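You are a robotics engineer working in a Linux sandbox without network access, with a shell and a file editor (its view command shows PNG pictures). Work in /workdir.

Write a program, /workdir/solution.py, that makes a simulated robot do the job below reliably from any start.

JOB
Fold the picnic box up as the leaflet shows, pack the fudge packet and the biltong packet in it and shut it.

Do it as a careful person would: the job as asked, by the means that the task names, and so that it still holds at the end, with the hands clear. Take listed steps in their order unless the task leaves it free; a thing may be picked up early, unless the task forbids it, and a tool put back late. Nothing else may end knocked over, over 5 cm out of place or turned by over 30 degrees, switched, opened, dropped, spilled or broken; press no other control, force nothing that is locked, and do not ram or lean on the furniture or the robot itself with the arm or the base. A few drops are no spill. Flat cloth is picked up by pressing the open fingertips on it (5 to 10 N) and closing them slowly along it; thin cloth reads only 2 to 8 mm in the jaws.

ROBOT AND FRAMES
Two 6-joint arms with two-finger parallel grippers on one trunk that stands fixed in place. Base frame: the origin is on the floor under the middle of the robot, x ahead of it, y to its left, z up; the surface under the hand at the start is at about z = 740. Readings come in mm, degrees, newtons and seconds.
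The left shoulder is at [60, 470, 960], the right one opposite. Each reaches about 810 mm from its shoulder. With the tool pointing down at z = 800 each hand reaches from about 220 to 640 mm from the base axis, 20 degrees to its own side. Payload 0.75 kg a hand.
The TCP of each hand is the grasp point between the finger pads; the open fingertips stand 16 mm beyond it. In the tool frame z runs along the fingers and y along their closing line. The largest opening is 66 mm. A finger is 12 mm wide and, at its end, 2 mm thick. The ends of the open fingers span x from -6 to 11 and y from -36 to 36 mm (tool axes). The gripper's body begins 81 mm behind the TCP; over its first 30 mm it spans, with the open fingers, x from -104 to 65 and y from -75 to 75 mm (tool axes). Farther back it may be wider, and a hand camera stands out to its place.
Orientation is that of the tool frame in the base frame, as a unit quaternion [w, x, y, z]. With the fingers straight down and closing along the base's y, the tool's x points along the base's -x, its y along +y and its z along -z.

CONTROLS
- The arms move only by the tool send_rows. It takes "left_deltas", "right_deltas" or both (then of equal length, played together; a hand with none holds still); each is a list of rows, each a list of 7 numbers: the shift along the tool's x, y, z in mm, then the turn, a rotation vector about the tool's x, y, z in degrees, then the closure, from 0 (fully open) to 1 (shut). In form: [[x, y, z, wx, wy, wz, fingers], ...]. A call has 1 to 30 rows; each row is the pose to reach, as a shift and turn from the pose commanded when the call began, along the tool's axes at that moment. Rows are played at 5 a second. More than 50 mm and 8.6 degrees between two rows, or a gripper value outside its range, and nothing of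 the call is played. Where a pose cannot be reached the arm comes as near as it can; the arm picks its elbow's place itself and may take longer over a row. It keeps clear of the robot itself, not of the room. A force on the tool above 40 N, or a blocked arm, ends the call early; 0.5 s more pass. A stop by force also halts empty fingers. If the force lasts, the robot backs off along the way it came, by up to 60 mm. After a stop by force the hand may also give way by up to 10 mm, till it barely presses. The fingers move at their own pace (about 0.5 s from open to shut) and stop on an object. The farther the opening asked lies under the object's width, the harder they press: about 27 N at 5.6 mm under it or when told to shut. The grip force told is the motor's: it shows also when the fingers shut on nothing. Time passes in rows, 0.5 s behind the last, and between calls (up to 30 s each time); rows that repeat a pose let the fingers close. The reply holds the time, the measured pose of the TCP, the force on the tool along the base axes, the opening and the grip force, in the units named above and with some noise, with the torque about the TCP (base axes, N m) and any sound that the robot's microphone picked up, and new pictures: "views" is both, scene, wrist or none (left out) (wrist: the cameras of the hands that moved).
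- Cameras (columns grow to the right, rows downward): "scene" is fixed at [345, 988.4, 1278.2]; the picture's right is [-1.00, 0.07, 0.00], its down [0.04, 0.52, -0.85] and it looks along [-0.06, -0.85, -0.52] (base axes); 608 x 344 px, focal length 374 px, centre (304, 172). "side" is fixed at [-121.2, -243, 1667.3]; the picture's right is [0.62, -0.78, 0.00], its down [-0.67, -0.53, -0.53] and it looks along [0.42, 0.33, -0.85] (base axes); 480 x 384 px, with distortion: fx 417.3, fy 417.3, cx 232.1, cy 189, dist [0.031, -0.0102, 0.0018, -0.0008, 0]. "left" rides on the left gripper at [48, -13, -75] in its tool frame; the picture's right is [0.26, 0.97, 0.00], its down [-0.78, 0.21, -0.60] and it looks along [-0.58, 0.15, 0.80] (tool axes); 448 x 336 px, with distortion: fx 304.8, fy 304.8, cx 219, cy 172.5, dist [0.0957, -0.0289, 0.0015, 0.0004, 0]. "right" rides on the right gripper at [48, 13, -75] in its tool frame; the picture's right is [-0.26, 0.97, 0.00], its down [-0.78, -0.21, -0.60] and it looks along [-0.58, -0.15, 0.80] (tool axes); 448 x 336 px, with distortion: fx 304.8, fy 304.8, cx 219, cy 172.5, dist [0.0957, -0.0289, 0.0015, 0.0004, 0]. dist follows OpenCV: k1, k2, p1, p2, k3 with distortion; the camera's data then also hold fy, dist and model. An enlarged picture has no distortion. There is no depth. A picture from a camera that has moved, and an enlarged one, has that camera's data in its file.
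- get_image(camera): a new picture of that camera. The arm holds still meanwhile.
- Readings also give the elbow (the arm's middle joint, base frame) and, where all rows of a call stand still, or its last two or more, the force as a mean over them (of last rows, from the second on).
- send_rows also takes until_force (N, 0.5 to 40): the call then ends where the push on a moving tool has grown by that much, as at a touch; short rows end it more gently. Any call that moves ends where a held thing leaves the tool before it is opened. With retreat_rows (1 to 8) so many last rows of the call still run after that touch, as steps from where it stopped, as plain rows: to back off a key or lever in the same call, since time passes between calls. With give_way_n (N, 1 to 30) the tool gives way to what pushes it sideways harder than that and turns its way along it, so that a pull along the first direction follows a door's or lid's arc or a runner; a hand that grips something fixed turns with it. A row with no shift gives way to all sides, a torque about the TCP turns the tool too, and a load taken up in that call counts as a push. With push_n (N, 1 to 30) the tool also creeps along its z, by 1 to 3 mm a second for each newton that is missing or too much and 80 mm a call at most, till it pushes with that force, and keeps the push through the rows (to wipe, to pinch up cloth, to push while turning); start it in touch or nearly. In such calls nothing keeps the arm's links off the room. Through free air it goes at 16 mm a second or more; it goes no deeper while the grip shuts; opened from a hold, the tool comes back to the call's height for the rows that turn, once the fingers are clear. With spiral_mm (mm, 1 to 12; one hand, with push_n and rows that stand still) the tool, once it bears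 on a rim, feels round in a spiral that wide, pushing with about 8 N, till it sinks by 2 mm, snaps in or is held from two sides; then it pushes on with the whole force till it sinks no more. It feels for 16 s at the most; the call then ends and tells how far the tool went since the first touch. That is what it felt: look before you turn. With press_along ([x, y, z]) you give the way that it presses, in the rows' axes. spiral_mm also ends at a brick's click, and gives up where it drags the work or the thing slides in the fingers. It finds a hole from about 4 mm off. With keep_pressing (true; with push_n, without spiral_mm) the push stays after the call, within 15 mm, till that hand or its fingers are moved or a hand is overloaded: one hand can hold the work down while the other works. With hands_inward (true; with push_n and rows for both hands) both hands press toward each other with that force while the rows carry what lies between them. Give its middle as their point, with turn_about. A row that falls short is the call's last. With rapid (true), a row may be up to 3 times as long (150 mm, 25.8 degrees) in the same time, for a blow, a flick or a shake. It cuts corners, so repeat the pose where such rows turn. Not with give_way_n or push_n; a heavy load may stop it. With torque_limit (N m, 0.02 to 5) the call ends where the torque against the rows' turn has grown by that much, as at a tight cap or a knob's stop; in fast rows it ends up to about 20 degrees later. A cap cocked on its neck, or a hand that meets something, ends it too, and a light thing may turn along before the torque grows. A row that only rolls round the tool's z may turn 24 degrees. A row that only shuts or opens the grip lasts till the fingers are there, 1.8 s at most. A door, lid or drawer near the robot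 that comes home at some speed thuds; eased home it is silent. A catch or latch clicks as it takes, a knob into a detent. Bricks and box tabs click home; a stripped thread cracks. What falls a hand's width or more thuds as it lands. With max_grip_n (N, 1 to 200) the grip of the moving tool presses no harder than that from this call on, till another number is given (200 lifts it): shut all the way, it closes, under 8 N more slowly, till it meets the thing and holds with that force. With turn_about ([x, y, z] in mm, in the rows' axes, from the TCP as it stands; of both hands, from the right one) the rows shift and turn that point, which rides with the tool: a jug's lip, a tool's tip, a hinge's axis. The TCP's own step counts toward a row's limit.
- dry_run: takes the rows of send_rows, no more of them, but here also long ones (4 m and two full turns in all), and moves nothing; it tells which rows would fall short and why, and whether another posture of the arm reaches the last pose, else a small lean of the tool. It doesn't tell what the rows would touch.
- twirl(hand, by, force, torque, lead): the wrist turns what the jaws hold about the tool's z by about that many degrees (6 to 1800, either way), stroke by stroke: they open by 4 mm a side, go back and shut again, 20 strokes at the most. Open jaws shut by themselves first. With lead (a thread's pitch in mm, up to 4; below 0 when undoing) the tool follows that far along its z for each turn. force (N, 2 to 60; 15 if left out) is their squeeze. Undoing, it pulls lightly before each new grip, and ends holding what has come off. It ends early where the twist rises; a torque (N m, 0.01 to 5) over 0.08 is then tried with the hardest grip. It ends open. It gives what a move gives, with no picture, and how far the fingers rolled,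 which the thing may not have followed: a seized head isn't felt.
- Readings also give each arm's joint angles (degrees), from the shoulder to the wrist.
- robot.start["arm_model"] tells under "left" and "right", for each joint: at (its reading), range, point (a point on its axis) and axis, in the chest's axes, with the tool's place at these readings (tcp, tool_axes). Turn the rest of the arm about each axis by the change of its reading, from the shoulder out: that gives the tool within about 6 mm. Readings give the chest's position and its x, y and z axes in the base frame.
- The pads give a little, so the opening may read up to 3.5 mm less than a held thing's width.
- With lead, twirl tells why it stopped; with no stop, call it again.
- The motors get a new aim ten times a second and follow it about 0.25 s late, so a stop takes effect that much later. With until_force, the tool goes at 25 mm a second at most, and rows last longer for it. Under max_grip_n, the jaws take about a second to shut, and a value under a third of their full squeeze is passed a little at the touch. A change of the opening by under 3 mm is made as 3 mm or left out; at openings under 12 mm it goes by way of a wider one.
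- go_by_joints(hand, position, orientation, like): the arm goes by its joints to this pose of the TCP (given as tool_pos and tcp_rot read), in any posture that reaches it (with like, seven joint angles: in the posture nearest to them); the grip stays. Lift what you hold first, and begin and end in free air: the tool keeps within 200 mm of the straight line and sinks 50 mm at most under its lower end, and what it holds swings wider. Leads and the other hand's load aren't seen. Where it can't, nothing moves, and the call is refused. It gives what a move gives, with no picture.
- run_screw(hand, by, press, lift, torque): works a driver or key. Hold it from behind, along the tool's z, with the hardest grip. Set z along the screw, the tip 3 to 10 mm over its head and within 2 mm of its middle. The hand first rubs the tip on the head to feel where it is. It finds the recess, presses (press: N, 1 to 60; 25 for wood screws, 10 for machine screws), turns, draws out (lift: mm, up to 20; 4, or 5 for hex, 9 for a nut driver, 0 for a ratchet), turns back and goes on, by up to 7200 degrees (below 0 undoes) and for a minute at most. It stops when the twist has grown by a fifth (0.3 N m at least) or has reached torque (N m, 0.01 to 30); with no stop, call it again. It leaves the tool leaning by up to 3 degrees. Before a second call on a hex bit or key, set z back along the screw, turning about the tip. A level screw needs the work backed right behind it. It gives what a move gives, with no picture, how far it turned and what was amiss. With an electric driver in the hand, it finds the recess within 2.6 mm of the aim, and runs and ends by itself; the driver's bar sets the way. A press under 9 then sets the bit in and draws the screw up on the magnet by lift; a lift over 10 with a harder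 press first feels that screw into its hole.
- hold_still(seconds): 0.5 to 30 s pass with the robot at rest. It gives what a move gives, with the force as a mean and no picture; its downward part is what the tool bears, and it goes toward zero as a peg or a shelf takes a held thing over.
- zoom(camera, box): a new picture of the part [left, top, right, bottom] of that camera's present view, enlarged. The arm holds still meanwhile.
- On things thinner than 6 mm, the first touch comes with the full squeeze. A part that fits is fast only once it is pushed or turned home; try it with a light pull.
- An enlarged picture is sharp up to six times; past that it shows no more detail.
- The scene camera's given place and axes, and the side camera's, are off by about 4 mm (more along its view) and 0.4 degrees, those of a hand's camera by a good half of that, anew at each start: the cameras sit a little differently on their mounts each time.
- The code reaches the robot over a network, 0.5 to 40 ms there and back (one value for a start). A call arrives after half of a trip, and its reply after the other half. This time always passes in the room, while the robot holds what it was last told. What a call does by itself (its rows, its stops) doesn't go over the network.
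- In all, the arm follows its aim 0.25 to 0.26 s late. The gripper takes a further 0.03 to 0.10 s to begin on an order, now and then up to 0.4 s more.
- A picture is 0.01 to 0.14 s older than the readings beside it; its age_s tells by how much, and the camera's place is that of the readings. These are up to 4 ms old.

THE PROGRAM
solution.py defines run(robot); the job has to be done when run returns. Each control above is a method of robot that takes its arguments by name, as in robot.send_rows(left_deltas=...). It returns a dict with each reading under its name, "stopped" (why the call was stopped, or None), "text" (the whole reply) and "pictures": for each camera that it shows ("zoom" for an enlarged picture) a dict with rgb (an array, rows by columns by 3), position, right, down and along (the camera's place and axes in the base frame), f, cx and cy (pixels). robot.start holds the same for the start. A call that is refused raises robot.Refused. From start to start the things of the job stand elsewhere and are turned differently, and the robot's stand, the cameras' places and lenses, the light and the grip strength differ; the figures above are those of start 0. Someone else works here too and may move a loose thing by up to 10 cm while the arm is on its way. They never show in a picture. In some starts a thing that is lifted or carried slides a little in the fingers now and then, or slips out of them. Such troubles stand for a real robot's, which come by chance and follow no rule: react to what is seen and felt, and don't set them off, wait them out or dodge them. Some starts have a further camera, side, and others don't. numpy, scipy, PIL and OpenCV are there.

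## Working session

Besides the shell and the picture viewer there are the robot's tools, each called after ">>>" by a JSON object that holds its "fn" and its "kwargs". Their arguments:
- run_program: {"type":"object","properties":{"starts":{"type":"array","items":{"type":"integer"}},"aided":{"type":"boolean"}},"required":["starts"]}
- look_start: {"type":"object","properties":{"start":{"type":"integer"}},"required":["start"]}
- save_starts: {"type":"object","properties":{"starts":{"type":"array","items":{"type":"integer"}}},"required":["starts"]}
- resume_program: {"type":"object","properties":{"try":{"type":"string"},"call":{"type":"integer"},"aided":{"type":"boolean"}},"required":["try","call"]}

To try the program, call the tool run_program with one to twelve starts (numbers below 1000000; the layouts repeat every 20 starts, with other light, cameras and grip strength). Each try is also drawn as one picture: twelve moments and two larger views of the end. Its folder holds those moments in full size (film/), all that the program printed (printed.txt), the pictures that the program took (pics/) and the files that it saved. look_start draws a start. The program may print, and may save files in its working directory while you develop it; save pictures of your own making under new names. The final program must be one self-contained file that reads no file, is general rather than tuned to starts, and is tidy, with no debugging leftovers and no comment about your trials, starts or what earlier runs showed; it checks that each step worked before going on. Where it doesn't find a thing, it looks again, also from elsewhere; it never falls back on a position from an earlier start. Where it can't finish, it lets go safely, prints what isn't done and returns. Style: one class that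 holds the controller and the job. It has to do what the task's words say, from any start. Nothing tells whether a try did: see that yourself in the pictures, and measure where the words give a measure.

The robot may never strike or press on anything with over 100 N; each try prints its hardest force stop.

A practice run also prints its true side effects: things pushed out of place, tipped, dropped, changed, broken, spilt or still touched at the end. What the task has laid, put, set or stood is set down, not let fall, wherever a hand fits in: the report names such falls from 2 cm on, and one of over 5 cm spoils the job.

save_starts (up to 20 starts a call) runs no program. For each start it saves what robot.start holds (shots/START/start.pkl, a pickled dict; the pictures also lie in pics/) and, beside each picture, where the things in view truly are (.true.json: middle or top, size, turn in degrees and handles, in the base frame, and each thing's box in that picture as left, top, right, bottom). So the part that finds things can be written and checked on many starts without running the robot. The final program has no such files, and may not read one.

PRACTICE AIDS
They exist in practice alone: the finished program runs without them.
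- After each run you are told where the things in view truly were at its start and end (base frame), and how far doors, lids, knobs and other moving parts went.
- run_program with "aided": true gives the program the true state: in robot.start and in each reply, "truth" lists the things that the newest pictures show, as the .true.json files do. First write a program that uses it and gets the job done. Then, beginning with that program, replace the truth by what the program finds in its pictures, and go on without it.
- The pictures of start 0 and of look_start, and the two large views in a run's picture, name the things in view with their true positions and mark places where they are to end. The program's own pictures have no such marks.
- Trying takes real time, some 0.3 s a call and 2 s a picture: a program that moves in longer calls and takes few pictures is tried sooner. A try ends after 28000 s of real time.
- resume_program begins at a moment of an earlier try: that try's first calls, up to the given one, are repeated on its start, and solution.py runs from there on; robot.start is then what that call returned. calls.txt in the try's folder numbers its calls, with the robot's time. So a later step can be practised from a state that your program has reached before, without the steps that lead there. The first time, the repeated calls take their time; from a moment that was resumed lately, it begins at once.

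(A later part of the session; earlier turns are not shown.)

```bash
cd /workdir; cat src/p1.py src/p2.py
```

```text
"""Fold the picnic box as its leaflet shows, pack the two packets in it and shut it.

Lengths are in mm, angles in degrees, forces in N. The box frame has its origin on the table under
the middle of the floor panel, u across the box (away from the robot), v toward the lid and z up.
"""
import math
import re
from functools import partial
from itertools import islice, product
from types import SimpleNamespace

import cv2
import numpy as np
from scipy.optimize import least_squares
from scipy.spatial.transform import Rotation


def vec(*values):
    return np.array(values, float)


def sin(angle):
    return math.sin(math.radians(angle))


def cos(angle):
    return math.cos(math.radians(angle))


def atan2(y, x):
    return math.degrees(math.atan2(y, x))


def norm(v):
    return float(np.linalg.norm(v))


def rot(turn):
    """The matrix of a rotation vector."""
    return cv2.Rodrigues(np.radians(np.asarray(turn, float)))[0]


def unrot(matrix):
    """The rotation vector of a matrix."""
    axis = vec(matrix[2, 1] - matrix[1, 2], matrix[0, 2] - matrix[2, 0], matrix[1, 0] - matrix[0, 1]) / 2
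    return axis * atan2(norm(axis), (np.trace(matrix) - 1) / 2) / max(norm(axis), 1e-12)


def rx(angle):
    return rot((angle, 0, 0))


def ry(angle):
    return rot((0, angle, 0))


def rz(angle):
    return rot((0, 0, angle))


def to(point=None, rotation=None, gap=None, force=None):
    """A waypoint of a fingertip, with the force that it is to exert. What is left out stays as it was."""
    return point, rotation, gap, force


def mirrored(outline, across=1, along=1):
    return [(u * across, v * along) for u, v in outline]


def cuboid(low, high, count=2):
    """Points along the edges of a cuboid."""
    grid = np.stack(np.meshgrid(*[np.linspace(0, 1, count)] * 3), -1).reshape(-1, 3)
    return vec(*low) + grid[(grid % 1 == 0).sum(1) >= 2] * (vec(*high) - vec(*low))


TABLE = 740.0
NONE, UP = vec(0, 0, 0), vec(0, 0, 1)
DOWN = np.diag([-1.0, 1.0, -1.0])

# The arms: six joints, soft and with friction.
JOINT_RANGE = vec((-175, 175), (-104, 70), (2, 178), (-175, 175), (-105, 126), (-175, 175))
UPPER_ARM, FOREARM, HAND = vec(60, 0, 300), 300.0, 200.0
STIFFNESS = np.radians(vec(60, 265, 227, 60, 45, 10.4))  # N m per degree
FRICTION = vec(0.3, 0.68, 0.3, 0.1, 0.2, 0.3)  # degrees by which a joint trails its command
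SAG = vec(0, 0.8, 0.5, 0, -0.15, 0)
WIDEST = 66.0
HAND_SHAPE = np.vstack([
    cuboid((-22, -75, -111), (27, 75, -81), 9),
    cuboid((-104, -24, -152), (-25, 24, -104), 5),
    cuboid((-32, -35, -230), (32, 35, -120), 5),
    *[np.linspace((tip, 35 * side, 16), (root, 61 * side, -75), 8)
      for side in (1, -1) for tip, root in ((-2.5, -20), (7.5, 25))]])
FINGER = vec(*[(x, y, z) for z, xs, ys in ((17, (-4, 9), (32, 37)), (-40, (-20, 25), (32, 55))) for x in xs for y in ys])
HAND_CAMERA = cuboid((39, 3, -97), (62, 23, -68), 3)
SHELF_FRONT, SHELF_BOTTOM, SHELF_TOP = 158.0, 790.0, 833.0
KEEP_OUT = 19.0  # the robot's own margin round its shelf
LEAFLET_LEAN, LEAFLET_HEIGHT = 0.364, 270.0
# Spread of what is calibrated: joint zeros, shoulder place, camera place, camera turn.
CALIBRATION_MEAN = vec(0, 0, 0, 0, 0, 0, 2, 0, 1, 0, 0, 0, 0, 0, 0)
CALIBRATION_SPREAD = vec(1, 1, 1, 3, 3, 3, 4, 4, 4, 2.5, 2.5, 2.5, 0.25, 0.25, 0.25)

# The blank. Each panel: its parent, a point on its crease, the crease's axis and its outline.
CARD = 2.8
SIDE = [(86.5, -88.3), (139.7, -88.3), (139.7, 88.3), (86.5, 88.3)]
EAR = [(89.5, 88.2), (137.7, 88.2), (137.7, 128), (127.7, 147.5), (89.5, 147.5)]
WING = [(82.2, 151), (90, 152.5), (99.5, 158.5), (109, 169), (118, 183), (126.7, 200), (126.7, 293), (82.2, 310.5)]
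INNER = [(30, -202.5), (32.5, -205.3), (63.5, -205.3), (66, -202.5), (81.5, -202.5), (83.7, -151.3)]
PANELS = {
    "floor": (None, None, None, [(-86.5, -91.5), (86.5, -91.5), (86.5, 91.7), (-86.5, 91.7)]),
    "far side": ("floor", (86.5, 0), (0, -1), SIDE),
    "near side": ("floor", (-86.5, 0), (0, 1), mirrored(SIDE, -1)),
    "far back ear": ("far side", (0, 88.2), (1, 0), EAR),
    "near back ear": ("near side", (0, 88.2), (1, 0), mirrored(EAR, -1)),
    "far front ear": ("far side", (0, -88.2), (-1, 0), mirrored(EAR, 1, -1)),
    "near front ear": ("near side", (0, -88.2), (-1, 0), mirrored(EAR, -1, -1)),
    "front wall": ("floor", (0, -91.5), (-1, 0), [(-88, -144.5), (88, -144.5), (88, -91.5), (-88, -91.5)]),
    "wall top": ("front wall", (0, -144.5), (-1, 0), [(-84, -151.3), (84, -151.3), (84, -144.5), (-84, -144.5)]),
    "inner wall": ("wall top", (0, -151.3), (-1, 0), INNER + mirrored(INNER, -1)[::-1]),
    "back wall": ("floor", (0, 91.7), (1, 0), [(-86.5, 91.7), (86.5, 91.7), (86.5, 144.7), (-86.5, 144.7)]),
    "lid": ("back wall", (0, 144.7), (1, 0), [(-82.2, 144.7), (82.2, 144.7), (82.2, 318.1), (-82.2, 318.1)]),
    "far wing": ("lid", (82.2, 0), (0, -1), WING),
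    "near wing": ("lid", (-82.2, 0), (0, 1), mirrored(WING, -1)),
    "flap": ("lid", (0, 318.1), (1, 0), [(-77.5, 318.1), (77.5, 318.1), (65.7, 361.5), (-65.7, 361.5)]),
}
FAR_NEAR = {1: "far", -1: "near"}
PACKETS = {"biltong": vec(120, 50, 22), "fudge": vec(110, 45, 22)}
PACKET_PLACES = {"biltong": 32, "fudge": -34}  # u of each packet in the box
PACKET_GRIP = 5.5

# The packets wait beyond PARKING_Y. That sets the box's lowest y while the tray is folded, while the wings are,
# and while it is packed.
TRAY_Y, WING_Y, PACKING_Y, PARKING_Y, HIGHEST_Y = 42.0, -82.0, -45.0, -190.0, 140.0
# The v of the left and of the right hand while they look at a part of the box.
WATCH_TRAY, WATCH_FRONT, WATCH_LID, WATCH_BOX = (170, -170), (170, -260), (400, 0), (300, -170)


class PicnicBoxJob:
    """The controller of both arms, the reading of the hand cameras and the job itself."""

    def __init__(self, robot):
        self.robot = robot
        self.reading = robot.start
        self.left, self.right = self.arms = [self.new_arm("left", 1), self.new_arm("right", -1)]
        self.rims = {name: self.rim_points(panel[3]) for name, panel in PANELS.items()}
        self.surveys = []
        self.leaflet_x, self.edge_x, self.end_y = math.inf, -math.inf, -math.inf  # the free part of the table
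        self.box = None  # x, y and yaw of the box frame
        self.folds = {name: 0.0 for name in PANELS if name != "floor"}
        self.expected = {}  # the folds that were worked on since the last look
        self.views, self.watched = [], None
        self.packets = {}  # x, y and yaw of each
        self.landing = None  # while a packet is carried: the fingertips' height at which it stands on the table
        self.creased, self.clicked = set(), False

    # ---- Kinematics ----

    def new_arm(self, name, side):
        picture = self.robot.start["pictures"][name]
        arm = SimpleNamespace(name=name, side=side, shoulder=vec(60, 470 * side, 960), fix=CALIBRATION_MEAN.copy(),
                              gap=WIDEST, trim=-SAG, green=None)
        point, rotation = self.read_pose(arm)
        left, _, right = np.linalg.svd(np.stack([picture["right"], picture["down"], picture["along"]], 1))
        arm.mount = rotation.T @ (picture["position"] - point), rotation.T @ left @ right
        self.resync(arm)
        return arm

    def read_pose(self, arm):
        w, x, y, z = self.reading[arm.name + "_tcp_rot"]
        return vec(*self.reading[arm.name + "_tool_pos"]), Rotation.from_quat([x, y, z, w]).as_matrix()

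    def read_joints(self, arm):
        return self.inverse(arm, *self.read_pose(arm))

    @staticmethod
    def links(arm, q):
        """The tool's pose for these joint angles, with each joint's axis and a point on it."""
        base = rz(q[0])
        elbow = arm.shoulder + base @ ry(q[1]) @ UPPER_ARM
        fore = base @ ry(q[1] + q[2])
        wrist = elbow + fore[:, 2] * FOREARM
        twist = fore @ rz(q[3])
        tool = twist @ ry(q[4]) @ rz(q[5])
        axes = [UP, base[:, 1], base[:, 1], fore[:, 2], twist[:, 1], tool[:, 2]]
        return wrist + tool[:, 2] * HAND, tool, axes, [arm.shoulder, arm.shoulder, elbow, wrist, wrist, wrist]

    @staticmethod
    def inverse(arm, point, rotation):
        x, y, z = point - rotation[:, 2] * HAND - arm.shoulder
        upper, offset = norm(UPPER_ARM), atan2(UPPER_ARM[0], UPPER_ARM[2])
        bend = (x * x + y * y + z * z - upper ** 2 - FOREARM ** 2) / (2 * upper * FOREARM)
        if abs(bend) > 1:
            raise RuntimeError(f"the {arm.name} arm does not reach that far")
        bend = math.degrees(math.acos(bend))
        rise = atan2(math.hypot(x, y), z) - atan2(FOREARM * sin(bend), upper + FOREARM * cos(bend))
        wrist = (rz(atan2(y, x)) @ ry(rise + bend)).T @ rotation
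        return vec(atan2(y, x), rise - offset, bend + offset, atan2(wrist[1, 2], wrist[0, 2]),
                   atan2(math.hypot(wrist[0, 2], wrist[1, 2]), wrist[2, 2]), atan2(wrist[2, 1], -wrist[2, 0]))

    def true_pose(self, arm, q, fix=None):
        """Where the tool truly is when the motors read these angles."""
        fix = arm.fix if fix is None else fix
        point, rotation = self.links(arm, q + fix[:6])[:2]
        return point + fix[6:9], rotation

    def joints_for(self, arm, point, rotation):
        q = self.inverse(arm, point - arm.fix[6:9], rotation) - arm.fix[:6]
        if (q < JOINT_RANGE[:, 0] + 2).any() or (q > JOINT_RANGE[:, 1] - 2).any():
            raise RuntimeError(f"a joint of the {arm.name} arm would be at its end")
        return q

    @staticmethod
    def tip(finger=0, gap=0.0):
        """The tip of a finger (+1 or -1 along the tool's y) or, with 0, the point between both tips."""
        return vec(2.5, finger * gap / 2, 16)

    def tip_pose(self, arm, finger=0, q=None):
        """The place of a fingertip and the tool's rotation: as aimed at, or at the given joint angles."""
        point, rotation = self.true_pose(arm, arm.q if q is None else q)
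        return point + rotation @ self.tip(finger, arm.gap), rotation

    def tip_error(self, arm, finger=0):
        return self.tip_pose(arm, finger, self.read_joints(arm))[0] - self.tip_pose(arm, finger)[0]

    def hand_points(self, arm, q, true=True):
        point, rotation = self.true_pose(arm, q) if true else self.links(arm, q)[:2]
        return point + np.vstack([HAND_SHAPE, HAND_CAMERA * (1, -arm.side, 1)]) @ rotation.T

    @staticmethod
    def from_shelf(points):
        ahead, beyond = points[:, 0] - SHELF_FRONT, np.maximum(points[:, 2] - SHELF_TOP, SHELF_BOTTOM - points[:, 2])
        return np.where((ahead > 0) & (beyond > 0), np.hypot(ahead, beyond), np.maximum(ahead, beyond)).min()

    def room(self, arm, q):
        """How many mm this posture has to spare toward the robot's shelf and the leaflets."""
        points = self.hand_points(arm, q)
        height = points[:, 2] - TABLE
        leaflet = np.maximum(self.leaflet_x + LEAFLET_LEAN * height - points[:, 0], height - LEAFLET_HEIGHT).min()
        return min(self.from_shelf(self.hand_points(arm, q, False)) - KEEP_OUT, self.from_shelf(points) - 6, leaflet - 6)

    def room_at(self, arm, point, rotation, finger=0, gap=0.0):
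        """The same for a pose of a fingertip, with the arm's reach counted in."""
        try:
            q = self.joints_for(arm, point - rotation @ self.tip(finger, gap), rotation)
        except RuntimeError:
            return -100.0
        return min(self.room(arm, q), q[2] - 30, 67 - q[1], q[4] - 12)
```

```bash
cd /workdir; cat src/p3.py
```

```text
    # ---- Moving the arms ----

    def call(self, control, **arguments):
        try:
            self.reading = getattr(self.robot, control)(**arguments)
        except self.robot.Refused as refusal:
            raise RuntimeError(str(refusal)) from None
        self.clicked |= "click" in str(self.reading.get("heard", ""))
        return self.reading

    def relax(self, arm):
        """Take the measured pose as the aim."""
        arm.q, arm.force, arm.load, arm.trail = self.read_joints(arm), NONE, np.zeros(6), np.zeros(6)

    def resync(self, arm):
        """Take it as the command too, as the robot does at a stop."""
        self.relax(arm)
        arm.command, arm.zeroed = self.read_pose(arm), False

    def rezero(self, arm):
        """Command the present aim as an absolute pose, so that the rows start from a known one again."""
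        arm.trim = -SAG
        arm.command = point, rotation = self.links(arm, arm.q + arm.trail * FRICTION + arm.trim)[:2]
        x, y, z, w = Rotation.from_matrix(rotation).as_quat().tolist()
        self.call("go_by_joints", hand=arm.name, position=point.tolist(), orientation=[w, x, y, z],
                  like=list(self.reading[arm.name + "_joint angles"]))
        arm.zeroed = True

    def row(self, arm, point, rotation, gap, force=NONE, finger=0):
        """One step of a path: joint angles, opening, force, and how far that force bends the joints."""
        q = self.joints_for(arm, point - rotation @ self.tip(finger, gap), rotation)
        axes, pivots = self.links(arm, q + arm.fix[:6])[2:]
        torques = (np.cross(point - arm.fix[6:9] - np.array(pivots), force) * axes).sum(1) / 1000
        return q, gap, force, torques / STIFFNESS

    def line(self, arm, aims, finger=0, mm=25, newtons=5):
        """The rows that take a fingertip straight from waypoint to waypoint."""
        last, rows = (*self.tip_pose(arm, finger), arm.gap, arm.force), []
        for aim in aims:
            aim = [old if new is None else new for old, new in zip(last, aim)]
            shift, turn, widening, push = aim[0] - last[0], unrot(last[1].T @ aim[1]), aim[2] - last[2], aim[3] - last[3]
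            count = math.ceil(max(1e-6, norm(shift) / mm, norm(turn) / 6.5, abs(widening) / 22, norm(push) / newtons))
            rows += [self.row(arm, last[0] + shift * s, last[1] @ rot(turn * s), last[2] + widening * s, last[3] + push * s, finger)
                     for s in np.arange(1, count + 1) / count]
            last = aim
        return rows

    def swing(self, arm, start, end, gap):
        """The rows that take the joints evenly from one posture to another."""
        poses = [self.links(arm, start + (end - start) * s)[:2] for s in np.linspace(0, 1, 9)]
        count = math.ceil(8 * max(max(1e-6, norm(b[0] - a[0]) / 40, norm(unrot(a[1].T @ b[1])) / 7.5) for a, b in zip(poses, poses[1:])))
        return [(start + (end - start) * s, gap, NONE, np.zeros(6)) for s in np.arange(1, count + 1) / count]

    def still(self, arm, count=1, gap=None):
        return [(arm.q, arm.gap if gap is None else gap, arm.force, arm.load)] * count

    def command_for(self, arm, row):
        """The pose to command so that the soft, sticky joints come to this row."""
        q, arm.gap, arm.force, load = row
        arm.trail = np.clip(arm.trail + (q + load - arm.q - arm.load) / 0.12, -1, 1)
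        arm.q, arm.load = q, load
        q = q + load + arm.trail * FRICTION + arm.trim
        (point, rotation), hand = self.links(arm, q)[:2], self.hand_points(arm, q, False)
        ahead = next((x for x in np.arange(0, 6, 0.5) if self.from_shelf(hand + (x, 0, 0)) > KEEP_OUT), 6)
        self.tight(arm, ahead)  # dbg
        return point + (ahead, 0, 0), rotation

    def play(self, *moves, **options):
        """Play (arm, rows) pairs together. A stop raises, unless only a held thing left the fingers."""
        self.watched = None
        while any(rows for _, rows in moves):
            done, deltas, ends = 0, {arm.name + "_deltas": [] for arm, _ in moves}, []
            starts = last = [arm.command for arm, _ in moves]
            while len(ends) <= 26 and any(rows[done:] for _, rows in moves):
                poses = [self.command_for(arm, (rows[done:] or self.still(arm))[0]) for arm, rows in moves]
                steps = [(b[0] - a[0], unrot(a[1].T @ b[1])) for a, b in zip(last, poses)]
                count = math.ceil(max(max(1e-6, norm(shift) / 48, norm(turn) / 8.4) for shift, turn in steps))
                for (arm, _), start, (point, rotation), (shift, turn) in zip(moves, starts, last, steps):
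                    deltas[arm.name + "_deltas"] += [
                        [*(start[1].T @ (point + shift * s - start[0])).tolist(), *unrot(start[1].T @ rotation @ rot(turn * s)).tolist(),
                         float(np.clip(1 - arm.gap / WIDEST, 0, 1))] for s in np.arange(1, count + 1) / count]
                ends += [done] * count
                done, last = done + 1, poses
            final = not any(rows[done:] for _, rows in moves)
            reply = self.call("send_rows", **deltas, **{key: value for key, value in options.items() if final or key != "views"})
            for (arm, _), pose in zip(moves, last):
                arm.command = pose
            if reply["stopped"] and "left the tool" in reply["stopped"]:
                for arm in self.arms:
                    arm.command, arm.zeroed = self.read_pose(arm), False
                done = ends[int(re.search(r"row (\d+)", reply["stopped"])[1]) - 1]
                moves = [(arm, next((rows[done:] for mover, rows in moves if mover is arm), None) or self.still(arm)) for arm in self.arms]
                continue
            if reply["stopped"]:
                for arm in self.arms:
                    self.resync(arm)
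                raise RuntimeError(reply["stopped"])
            short = next((f"{key}: {value}" for key, value in reply.items() if "out of reach" in key), None)
            if short:
                for (arm, _), (point, rotation) in zip(moves, starts):
                    delta = deltas[arm.name + "_deltas"][int(re.search(r"row (\d+)", short)[1]) - 1]
                    arm.command, arm.zeroed = (point + rotation @ delta[:3], rotation @ rot(delta[3:6])), False
                    self.relax(arm)
                raise RuntimeError(short)
            moves = [(arm, rows[done:]) for arm, rows in moves]

    def move(self, arm, *aims, finger=0, mm=25, newtons=5, **options):
        self.play((arm, self.line(arm, aims, finger, mm, newtons)), **options)

    def settle(self, *arms):
        """Trim the commands until the free hands have come to their aims."""
        for _ in range(3):
            off = [arm for arm in arms if norm(self.tip_error(arm)) > 1.2]
            if not off:
                return
            for arm in off:
                lag = arm.q - self.read_joints(arm)
                lag *= np.abs(lag) > 0.08
                arm.trail = np.where(lag != 0, np.sign(lag), arm.trail)
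                arm.trim = np.clip(arm.trim + 0.8 * lag, -2, 2)
            self.play(*[(arm, self.still(arm)) for arm in off])

    def free_height(self):
        """A height for the fingertips that clears the box."""
        top = TABLE if self.box is None else np.vstack(self.panels(self.box, self.folds))[:, 2].max()
        return max(top + 35, TABLE + 90)

    def rise(self, *arms):
        """Take the load off these hands and lift them straight up until they are clear."""
        moves, height = [], self.free_height()
        for arm in arms:
            point = min((self.tip_pose(arm, finger)[0] for finger in (1, -1)), key=lambda tip: tip[2])
            aims = [to(force=NONE)] * bool(arm.force.any())
            aims += [to(self.tip_pose(arm)[0] + UP * (height - point[2]))] * bool(point[2] < height - 8)
            moves.append((arm, self.line(arm, aims, newtons=10)))
        self.play(*moves)
        for arm in arms:
            if not arm.zeroed:
                self.rezero(arm)

    def fly(self, *goals, **options):
        """Bring free hands, each given with a fingertip's pose, an opening and that finger, above the box to there."""
        self.rise(*[goal[0] for goal in goals])
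        moves, height = [], self.free_height()
        for arm, point, rotation, gap, finger in goals:
            end = self.row(arm, vec(*point[:2], max(point[2], height)), rotation, gap, NONE, finger)[0]
            routes = [self.swing(arm, arm.q, end, gap)]
            for lift in (50, 100):
                middle, turned = self.true_pose(arm, (arm.q + end) / 2)
                if min(self.room(arm, row[0]) for row in routes[-1]) < 0:
                    via = self.joints_for(arm, middle + UP * lift, turned)
                    routes.append(self.swing(arm, arm.q, via, gap) + self.swing(arm, via, end, gap))
            moves.append((arm, routes[-1] + routes[-1][-1:]))
        self.play(*moves, **options)

    def hop(self, *goals):
        """The same, and then straight down to the pose. The first approach after a look checks that the box has stayed."""
        options = {"views": "wrist"} if self.watched else {}
        self.fly(*goals, **options)
        self.check_box()
        self.play(*[(arm, self.line(arm, [to(point)], finger, 20)) for arm, point, _, _, finger in goals], **options)
        self.check_box()
        self.settle(*[goal[0] for goal in goals])
```

```bash
cd /workdir; cat src/p4.py
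```

```text
    # ---- The model of the box ----

    @staticmethod
    def rim_points(outline):
        """Points along a panel's outline: u, v, the rim's direction and its outward normal."""
        outline = np.array(outline, float)
        outward = np.sign(cv2.contourArea(outline.astype(np.float32), True))
        rows = []
        for start, end in zip(outline, np.roll(outline, -1, 0)):
            length = norm(end - start)
            way = (end - start) / length
            rows += [(*(start + way * s), *way, way[1] * outward, -way[0] * outward) for s in np.arange(3, length - 2.9, 5)]
        return np.array(rows)

    @staticmethod
    def panel_frames(box, folds):
        """For each panel the rotation and shift that take its flat u, v into the base frame."""
        frames = {"floor": (rz(box[2]), vec(box[0], box[1], TABLE + CARD / 2))}
        for name, (parent, crease, axis, _) in list(PANELS.items())[1:]:
            rotation, shift = frames[parent]
            turned = rotation @ rot(vec(*axis, 0) * folds[name])
            frames[name] = turned, shift + (rotation - turned) @ vec(*crease, 0)
        return frames

    def panels(self, box, folds):
        return [np.array(PANELS[name][3]) @ rotation[:, :2].T + shift
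                for name, (rotation, shift) in self.panel_frames(box, folds).items()]

    @staticmethod
    def packet_corners(name, pose, floor=TABLE):
        size = PACKETS[name]
        return [cuboid(size * (-0.5, -0.5, 0), size * (0.5, 0.5, 1)) @ rz(pose[2]).T + (pose[0], pose[1], floor)]

    def at(self, u, v, z, box=None):
        """A point of the box frame in the base frame."""
        x, y, yaw = self.box if box is None else box
        return vec(x, y, TABLE) + rz(yaw) @ vec(u, v, z)

    def way(self, u, v, z=0):
        return rz(self.box[2]) @ vec(u, v, z)

    def tool(self, lean=0, roll=0, turn=0, box=None):
        """Fingers down and closing along v; then turned about z, rolled toward +u and leant toward -v."""
        return rz((self.box if box is None else box)[2]) @ rx(lean) @ ry(roll) @ rz(turn) @ DOWN

    def arc(self, u, v, outward):
        """The function that gives a point of a panel's outer face from the panel's angle and the distance from its crease."""
        crease = self.at(u, v, CARD / 2)
        return lambda angle, radius: (crease + outward * (radius * cos(angle) + CARD / 2 * sin(angle))
                                      + UP * (radius * sin(angle) - CARD / 2 * cos(angle)))

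    def on_lid(self, wall, lid, along, out=0):
        """A point of the lid for these folds: along from its crease and out from its middle plane."""
        slope = wall + lid
        return self.at(0, 91.7 + 53 * cos(wall) + along * cos(slope) + out * sin(slope),
                       CARD / 2 + 53 * sin(wall) + along * sin(slope) - out * cos(slope))

    # ---- Pictures ----

    def camera_pose(self, arm, q, fix=None):
        fix = arm.fix if fix is None else fix
        point, rotation = self.true_pose(arm, q, fix)
        return point + rotation @ (arm.mount[0] + fix[9:12]), rotation @ arm.mount[1] @ rot(fix[12:15])

    def view_of(self, arm, picture):
        """Sort a hand camera's pixels by their colour, which is taken relative to that of the table."""
        rgb = cv2.GaussianBlur(picture["rgb"].astype(np.float32), (0, 0), 0.8) + 4
        warm, blue, light = np.log(rgb[..., 0] / rgb[..., 1]), np.log(rgb[..., 2] / rgb[..., 1]), rgb.max(2)
        greenish = (warm < -0.01) & (2 * warm + blue < -0.28) & (blue < -0.03) & (blue > -0.55) & (light > 70) & (light < 245)
        if greenish.mean() > 0.04 or arm.green is None:
            arm.green = np.median(warm[greenish]), np.median(blue[greenish])
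        warm, blue, lit = warm - arm.green[0], blue - arm.green[1], light > 48
        colours = {
            "table": lit & (warm < 0.09) & (blue < 0.13) & (blue > -0.2),
            "card": lit & ((warm > 0.24) | (light > 250) & (warm > 0.12)) & (warm < 0.66) & (blue < -0.03) & (blue > -0.9 * warm - 0.04),
            "white": (light > 150) & (warm > 0.07) & (warm < 0.34) & (blue > 0.06),
            "ground": lit & (warm > 0.6) & (blue < -0.45) & (blue < -0.6 * warm),
            "fudge": (light > 80) & (warm > 0.08) & (blue < -0.3) & (blue < 0.1 - 2.2 * warm),
            "biltong": lit & (warm > 0.62) & (blue > -0.22 * warm),
        }
        free = np.ones(light.shape, np.uint8)
        for finger in (1, -1):
            pixels = self.project(picture, (FINGER * (1, finger, 1) - arm.mount[0]) @ arm.mount[1])
            cv2.fillConvexPoly(free, cv2.convexHull(np.stack(pixels, 1).astype(np.int32)), 0)
        colours = {name: cv2.morphologyEx(mask * free, cv2.MORPH_OPEN, np.ones((3, 3))).astype(np.float32) for name, mask in colours.items()}
        q = self.read_joints(arm)
        view = SimpleNamespace(arm=arm, q=q, lens=picture, colours=colours, tint=(rgb[..., 0] - rgb[..., 1]) / (rgb.sum(2) + 40))
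        view.eye, view.axes = self.camera_pose(arm, q)
        return view

    @staticmethod
    def project(lens, rays):
        """The columns and rows of directions given in a camera's axes."""
        x, y = (rays[..., i] / np.maximum(rays[..., 2], 1e-3) for i in (0, 1))
        k1, k2, p1, p2, k3 = lens.get("dist", (0, 0, 0, 0, 0))
        r2 = np.minimum(x * x + y * y, 1.5)
        scale = 1 + r2 * (k1 + r2 * (k2 + r2 * k3))
        column = lens["cx"] - 0.5 + lens["f"] * (x * scale + 2 * p1 * x * y + p2 * (r2 + 2 * x * x))
        row = lens["cy"] - 0.5 + lens.get("fy", lens["f"]) * (y * scale + p1 * (r2 + 2 * y * y) + 2 * p2 * x * y)
        return [np.clip(a, -9999, 9999).astype(np.float32) for a in (column, row)]

    def sample(self, view, image, places):
        """What an image of this view shows at places (x, y) of the table; 0 outside the picture."""
        rays = (np.concatenate([places, np.full_like(places[..., :1], TABLE)], -1) - view.eye) @ view.axes
        return cv2.remap(image, *self.project(view.lens, rays), cv2.INTER_LINEAR)

    @staticmethod
    def shadow(eye, points):
        """The places of the table that these points hide from an eye."""
        return eye[:2] + (points[:, :2] - eye[:2]) * ((eye[2] - TABLE) / np.maximum(eye[2] - points[:, 2], 20))[:, None]

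    @staticmethod
    def grid(corner, shape, cell):
        return np.stack(np.meshgrid(np.arange(shape[1]), np.arange(shape[0])), -1) * float(cell) + corner

    @staticmethod
    def paint(outlines, corner, shape, cell):
        mask = np.zeros(shape, np.uint8)
        for outline in outlines:
            cv2.fillConvexPoly(mask, cv2.convexHull(np.round((outline - corner) / cell * 16).astype(np.int32)), 1, shift=4)
        return mask

    @staticmethod
    def evidence(view, thing):
        """For each pixel: +1 where it speaks for this thing, below 0 where it speaks against it."""
        colours = view.colours
        if thing == "card":
            return colours["card"] - colours["table"] - 0.5 * (colours["ground"] + colours["white"])
        own = cv2.morphologyEx(colours[thing], cv2.MORPH_CLOSE, np.ones((9, 9)))
        return own - (1 - own) * (colours["table"] + colours["ground"] + 0.5 * colours["card"])

    def match(self, views, thing, solids, guess, reach, turns, cell):
        """The pose (x, y, yaw) near a guess at which a shape covers most of its colour, and that area."""
        steps = int(reach / cell)
        shapes = [[[self.shadow(view.eye, solid) for solid in solids(guess + (0, 0, turn))] for turn in turns] for view in views]
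        extent = np.vstack([outline for by_view in shapes for shape in by_view for outline in shape])
        corner = extent.min(0) - cell
        size = tuple(((extent.max(0) - corner) / cell + 2).astype(int)[::-1])
        places = self.grid(corner - steps * cell, np.add(size, 2 * steps), cell)
        scores = 0
        for view, by_view in zip(views, shapes):
            seen = self.sample(view, self.evidence(view, thing), places)
            scores = scores + np.array([cv2.matchTemplate(seen, self.paint(shape, corner, size, cell).astype(np.float32), cv2.TM_CCORR)
                                        for shape in by_view]) * cell ** 2
        offsets = np.arange(-steps, steps + 1) * cell
        scores -= np.hypot(offsets, offsets[:, None]) + np.abs(turns)[:, None, None] * 0.5
        weights = np.exp((scores - scores.max()) / (12 * cell)) * (scores > scores.max() - 36 * cell)
        turn, row, column = np.unravel_index(scores.argmax(), scores.shape)
        near = np.ix_(*(np.arange(max(i - 3, 0), min(i + 4, n)) for i, n in zip((turn, row, column), scores.shape)))
        weights = weights[near] / weights[near].sum()
        return guess + [(weights * a).sum() for a in (offsets[near[2]], offsets[near[1]], np.asarray(turns)[near[0]])], scores.max()

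    def edges(self, view, box, folds, reach):
        """Where the picture shows card against table near the outline that the model throws on the table."""
        frames = self.panel_frames(box, folds)
        corner = box[:2] - 600
        covered = self.paint([self.shadow(view.eye, panel) for panel in self.panels(box, folds)], corner, (1200, 1200), 1)
        found = []
        for name, (rotation, shift) in frames.items():
            rim = self.rims[name]
            eye = rotation.T @ (view.eye - shift)
            rim_hidden = ((eye[:2] - rim[:, :2]) * rim[:, 4:6]).sum(1) < 0
            local = np.c_[rim[:, :2], rim_hidden * np.sign(eye[2]) * CARD / 2]
            points = local @ rotation.T + shift
            places = self.shadow(view.eye, points)
            along, out = (self.shadow(view.eye, points + rim[:, i:i + 2] @ rotation[:, :2].T) - places for i in (2, 4))
            normals = along[:, ::-1] * (1, -1) / np.linalg.norm(along, axis=1)[:, None]
            normals *= np.sign((normals * out).sum(1))[:, None]
            free = [covered[tuple(np.clip(places + normals * d - corner + 0.5, 0, 1199).astype(int).T[::-1])] == 0 for d in (3, 7)]
            keep = free[0] & free[1]
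            found.append(np.c_[np.full(keep.sum(), len(found)), local[keep], places[keep], normals[keep]])
        found = np.vstack(found)
        places, normals = found[:, 4:6], found[:, 6:8]
        rays = np.c_[places, np.full(len(places), TABLE)] - view.eye
        distance = np.linalg.norm(rays, axis=1)
        pixel = distance / view.lens["f"] / np.sqrt(1 - ((rays[:, :2] * normals).sum(1) / distance) ** 2)
        offsets = np.arange(-reach - 5, reach + 5.1, 0.5)
        lines = places[:, None] + (offsets * pixel[:, None])[..., None] * normals[:, None]
        tint, card, table = (self.sample(view, image, lines) for image in (view.tint, view.colours["card"], view.colours["table"]))
        step = (tint[:, 7:-13] - tint[:, 13:-7]) * (np.maximum(card[:, :-20], card[:, 4:-16]) > 0.5) * (np.maximum(table[:, 20:], table[:, 16:-4]) > 0.5)
        best = (step * np.exp(-(offsets[10:-10] / reach / 1.5) ** 2)).argmax(1)
        rows = np.arange(len(best))
        good = step[rows, best] > 0.02
        hits = lines[rows, best + 10]
        return SimpleNamespace(panel=found[good, 0].astype(int), local=found[good, 1:4], normals=normals[good], pixel=pixel[good],
                               rays=(np.c_[hits, np.full(len(hits), TABLE)] - view.eye)[good] @ view.axes)

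    def fit(self, views, box, folds, spread, reaches):
        """Fit the cameras' pose, the box's pose and the folds to the edges in these views.

        spread holds how unsure the first of these 6 + 3 + 14 numbers are; the others stay.
        """
        def state(x):
            moved = [SimpleNamespace(**{**vars(view), "eye": view.eye + x[:3], "axes": rot(x[3:6]) @ view.axes}) for view in views]
            x = np.r_[x, np.zeros(9 + len(folds) - len(x))]
            return moved, box + x[6:9], {name: angle + change for (name, angle), change in zip(folds.items(), x[9:])}

        def misses(x):
            moved, pose, angles = state(x)
            rotations, shifts = (np.array(a) for a in zip(*self.panel_frames(pose, angles).values()))
            return np.concatenate([
                ((self.shadow(view.eye, np.einsum("nij,nj->ni", rotations[edge.panel], edge.local) + shifts[edge.panel])
                  - self.shadow(view.eye, view.eye + edge.rays @ view.axes.T)) * edge.normals).sum(1) / edge.pixel
                for view, edge in zip(moved, seen)])

        x, prior = np.zeros(len(spread)), np.diag(1 / np.square(spread))
        for reach in reaches:
            moved, pose, angles = state(x)
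            seen = [self.edges(view, pose, angles, reach) for view in moved]
            miss = misses(x)
            if len(miss) < 15:
                return None
            slopes = np.stack([(misses(x + step) - miss) / 0.01 for step in np.eye(len(x)) * 0.01], 1)
            change = np.zeros(len(x))
            for width in np.maximum(0.7, reach / vec(3, 4, 6, 8, 10, 12)):
                left = miss + slopes @ change
                weights = 0.3 / width ** 2 / (1 + (left / width / 2) ** 2) ** 2
                information = slopes.T @ (slopes * weights[:, None])
                change -= np.linalg.solve(information + prior, slopes.T @ (weights * left) + prior @ (x + change))
            x += change
        moved, pose, angles = state(x)
        return SimpleNamespace(views=moved, box=pose, folds=angles, information=information, agreeing=int((np.abs(left) < 1.5).sum()),
                               unsure=np.sqrt(np.diag(np.linalg.inv(information + prior))),
                               wrong=np.mean([sum(self.mismatch(view, pose, angles)) for view in moved]))

    def mismatch(self, view, box, folds, slack=2):
        """The areas in which a view shows table for the model's card, and card on the table beside it."""
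        corner, shape = box[:2] - (330, 330), (250, 220)
        places = self.grid(corner, shape, 3)
        model = self.paint([self.shadow(view.eye, panel) for panel in self.panels(box, folds)], corner, shape, 3)
        kernel = np.ones((2 * slack + 1,) * 2, np.uint8)
        beside = (cv2.dilate(model, np.ones((21, 21))) - cv2.dilate(model, kernel)) * (places[..., 0] < self.leaflet_x)
        return [9.0 * cv2.erode((self.sample(view, view.colours[colour], places) > 0.9) * mask, np.ones((2, 2))).sum()
                for colour, mask in (("table", cv2.erode(model, kernel)), ("card", beside))]

    # ---- Calibration on the flat blank ----

    def sight_blank(self, view, box):
        """Where a camera truly is relative to the flat blank, and how well each direction of that is known."""
        rough, area = self.match([view], "card", lambda pose: self.panels(pose, self.folds), box, 70, np.arange(-9, 10, 3), 4)
        fit = area > 3000 and self.fit([view], rough, self.folds, vec(15, 15, 15, 4, 4, 4), (24, 16, 10, 6, 4, 3))
        if not fit or fit.agreeing < 30 or fit.wrong > 1500:
            return None
        spread = np.linalg.inv(fit.information + np.eye(6) * 1e-6) + np.diag(vec(0.3, 0.3, 0.3, 0.06, 0.06, 0.06) ** 2)
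        return SimpleNamespace(view=view, eye=fit.views[0].eye, axes=fit.views[0].axes, box=fit.box,
                               weight=np.linalg.cholesky(np.linalg.inv(spread)).T)

    def adjust(self):
        """Find both arms' errors, and the blank's pose in each survey, that explain all sightings best."""
        def misses(x):
            rows = [(x[:30] - np.tile(CALIBRATION_MEAN, 2)) / np.tile(CALIBRATION_SPREAD, 2)]
            for survey, box in zip(self.surveys, x[30:].reshape(-1, 3)):
                for sight in survey.sights:
                    arm = sight.view.arm
                    eye, axes = self.camera_pose(arm, sight.view.q, x[:15] if arm is self.left else x[15:30])
                    back = rz(sight.box[2] - box[2])
                    eye = self.at(0, 0, 0, sight.box) + back @ (eye - self.at(0, 0, 0, box))
                    rows.append(sight.weight @ np.r_[eye - sight.eye, unrot(back @ axes @ sight.axes.T)])
            return np.concatenate(rows)

        start = np.concatenate([arm.fix for arm in self.arms] + [survey.box for survey in self.surveys])
        x = least_squares(misses, start, method="lm", max_nfev=8 * len(start)).x
        self.left.fix, self.right.fix = x[:15], x[15:30]
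        errors = iter(np.linalg.norm(misses(x)[30:].reshape(-1, 6), axis=1))
        for survey, box in zip(self.surveys, x[30:].reshape(-1, 3)):
            survey.box = box
            for sight in survey.sights:
                sight.error = next(errors)
```

```bash
cd /workdir; cat src/p5.py
```

```text
    def snap(self, *poses):
        """Take a picture with each of these hands, given with its fingertips' pose."""
        self.fly(*[(arm, point, rotation, WIDEST, 0) for arm, point, rotation in poses], views="wrist")
        return [self.view_of(arm, self.reading["pictures"][arm.name]) for arm, _, _ in poses]

    def overview(self, shift=0):
        """Six views of the table from high up."""
        views = []
        for poses in ((((320, 330, 1075), ry(28)), ((320, -230, 1075), ry(28))),
                      (((360, 170, 1055), rx(-30) @ rz(90)), ((360, -200, 1055), rx(30) @ rz(-90))),
                      (((360, 430, 1035), rx(-5) @ rz(-90)), ((330, -70, 1035), ry(20) @ rx(15)))):
            views += self.snap(*[(arm, vec(*point) + (0, shift, 0), turn @ DOWN) for arm, (point, turn) in zip(self.arms, poses)])
        return views

    def close_ups(self):
        """Six views of the flat blank, each with the hand turned in another way."""
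        views = []
        for pair in (((0, 130, rx(-5) @ rz(-90)), (0, -50, rx(10) @ rz(90))),
                     ((20, 250, rx(-30) @ ry(15)), (20, -110, rx(35) @ ry(15))),
                     ((0, 280, rx(-10) @ rz(90)), (0, -190, rx(35) @ rz(-90)))):
            poses = []
            for arm, (u, v, turn) in zip(self.arms, pair):
                x, y, z = self.at(u, v, 0) - turn @ DOWN @ (arm.mount[0] + 290 * arm.mount[1][:, 2] - self.tip())
                while y > 0 and self.room_at(arm, vec(np.clip(x, 290, 380), y, z), turn @ DOWN) < 0:
                    y -= 20
                poses.append((arm, vec(np.clip(x, 290, 380), y, z), turn @ DOWN))
            views += self.snap(*poses)
        return views

    def calibrate(self, views):
        """Add these views of the flat blank to the calibration. Tells whether they agree well enough for that."""
        sights = [sight for sight in (self.sight_blank(view, self.box) for view in views) if sight]
        survey, fixes = SimpleNamespace(box=self.box, sights=sights), [arm.fix for arm in self.arms]
        self.surveys.append(survey)
        while all(sum(sight.view.arm is arm for sight in sights) >= 2 for arm in self.arms) and len(sights) >= 0.55 * len(views):
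            self.adjust()
            worst = int(np.argmax([sight.error for sight in sights]))
            self.note("calibrate", np.array([sight.error for sight in sights]), survey.box)  # dbg
            if sights[worst].error < 3.5:
                self.box = survey.box
                for view in views:
                    view.eye, view.axes = self.camera_pose(view.arm, view.q)
                return True
            del sights[worst]
        self.surveys.pop()
        self.left.fix, self.right.fix = fixes
        return False

    # ---- Finding things ----

    def find_blank(self, views):
        self.box, area = self.match(views, "card", lambda pose: self.panels(pose, self.folds), vec(340, 140, 0), 240, np.arange(-60, 61, 4), 6)
        return area > 60000

    def measure_table(self, views):
        """Find the table's near edge, its right end and the foot of the leaflets."""
        places = self.grid(vec(100, -700), (600, 350), 2)
        table, white, ground = (sum(self.sample(view, view.colours[name], places) for view in views) for name in ("table", "white", "ground"))

        def border(profile):
            total = np.cumsum(profile)
            return 2 * np.flatnonzero(total >= total.max() - 0.2 * np.abs(profile).max())[[0, -1]].mean() + 1

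        self.leaflet_x = 100 + border((table - white)[250:].sum(0))
        self.edge_x = 100 + border((ground + 0.02 - table)[250:400].sum(0))
        self.end_y = -700 + border((ground + 0.02 - table)[:, 90:190].sum(1))

    def find_packet(self, name, views, reach=400):
        """Find a packet within reach of where it was last seen. Tells whether it is there."""
        solid = partial(self.packet_corners, name)
        pose, area = self.match(views, name, solid, self.packets.get(name, vec(360, -100, 0)), reach, np.arange(-90, 90, 10), 4)
        if area < 2500:
            return False
        self.packets[name] = self.match(views, name, solid, pose, 8, np.arange(-8, 8.1, 2), 1)[0]
        self.note("packet", name, self.packets[name], area)  # dbg
        return True

    def survey(self):
        """Find the blank, the packets and the free part of the table, and calibrate the arms on the blank."""
        for shift in (0, 60, -60, 0):
            views = self.overview(shift)
            if self.find_blank(views):
                views += self.close_ups()
                if self.calibrate(views) and all(self.find_packet(name, views) for name in PACKETS):
                    return self.measure_table(views)
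        raise RuntimeError("the blank or a packet cannot be seen")

    def scan_folds(self, views, box):
        """The angles of the folds that were worked on at which the box's outline best fits these views."""
        corner, shape = box[:2] - 450, (330, 300)
        seen = [self.sample(view, self.evidence(view, "card"), self.grid(corner, shape, 3)) for view in views]

        def score(folds):
            panels = self.panels(box, folds)
            area = sum(9 * (image * self.paint([self.shadow(view.eye, panel) for panel in panels], corner, shape, 3)).sum()
                       for view, image in zip(views, seen))
            return area - 1.5 * sum(abs(folds[name] - angle) for name, angle in self.expected.items())

        results = []
        for folds in ({**self.folds, **self.expected}, self.folds):
            for name in list(self.expected) * 2:
                angles = [folds[name], *range(-60 if "ear" in name else 0, 130, 5)]
                folds = max(({**folds, name: angle} for angle in angles), key=score)
            results.append(folds)
        return max(results, key=score)

    def read_box(self, views):
        """Bring the box's pose and folds up to date from these views. Tells whether they show it well enough."""
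        box, fits = self.box, []
        for reach in (0, 24, 180):
            if reach:
                folds = fits[-1].folds if fits else {**self.folds, **self.expected}
                box = self.match(views, "card", lambda pose: self.panels(pose, folds), self.box, reach, np.arange(-8, 9) * (1 + reach / 90), 4)[0]
            folds = self.scan_folds(views, box)
            spread = [0.01] * 6 + [6, 6, 2] + [5 if name in self.expected else 2 if abs(angle) > 2 else 0.5 for name, angle in folds.items()]
            fit = self.fit(views, box, folds, spread, (14, 8, 5, 3))
            fits += [fit] if fit else []
            self.note("fit", reach, fit and (fit.box, fit.agreeing, fit.wrong, fit.unsure[6:9]))  # dbg
            if fit and fit.wrong < 400 and fit.agreeing > 40 and (fit.unsure[6:9] < (1.5, 1.5, 0.7)).all():
                self.box, self.folds, self.expected = fit.box, fit.folds, {}
                return True
        return False

    def look(self, watch):
        """Look at the box with both hands; where it is not seen well, also from other places."""
        if self.watched == watch:
            return
        self.views = []
        for u, v, z, lean in ((0, 0, 200, 50), (-50, 40, 260, 42), (40, -40, 290, 35)):
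            x = np.clip(self.box[0] + u, 280, 420)
            self.views += self.snap(*[(arm, vec(x, self.box[1] + place + v * arm.side, TABLE + z), rx(-arm.side * lean) @ rz(90 * arm.side) @ DOWN)
                                      for arm, place in zip(self.arms, watch)])
            if self.read_box(self.views):
                self.watched = watch
                return
        raise RuntimeError("the box cannot be made out")

    def check_box(self):
        """Raise if the pictures of the last reading show the table where the box should be."""
        for arm in self.arms:
            if arm.name in self.reading.get("pictures", {}):
                missing = self.mismatch(self.view_of(arm, self.reading["pictures"][arm.name]), self.box, self.folds, 4)[0]
                self.note("missing", missing)  # dbg
                if missing > 600:
                    self.expected = {}
                    raise RuntimeError("the box has been moved")

    def seek_packet(self, name):
        """Look for a packet from above, first where it was and then all over the table."""
        y = min(self.packets[name][1] - 130, 0)
        if not self.find_packet(name, self.snap((self.right, vec(np.clip(self.packets[name][0], 290, 420), y, 980), rx(45) @ rz(-90) @ DOWN)), 160):
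            if not any(self.find_packet(name, self.overview(shift), 500) for shift in (0, -100)):
                raise RuntimeError(f"the {name} packet cannot be seen")
```

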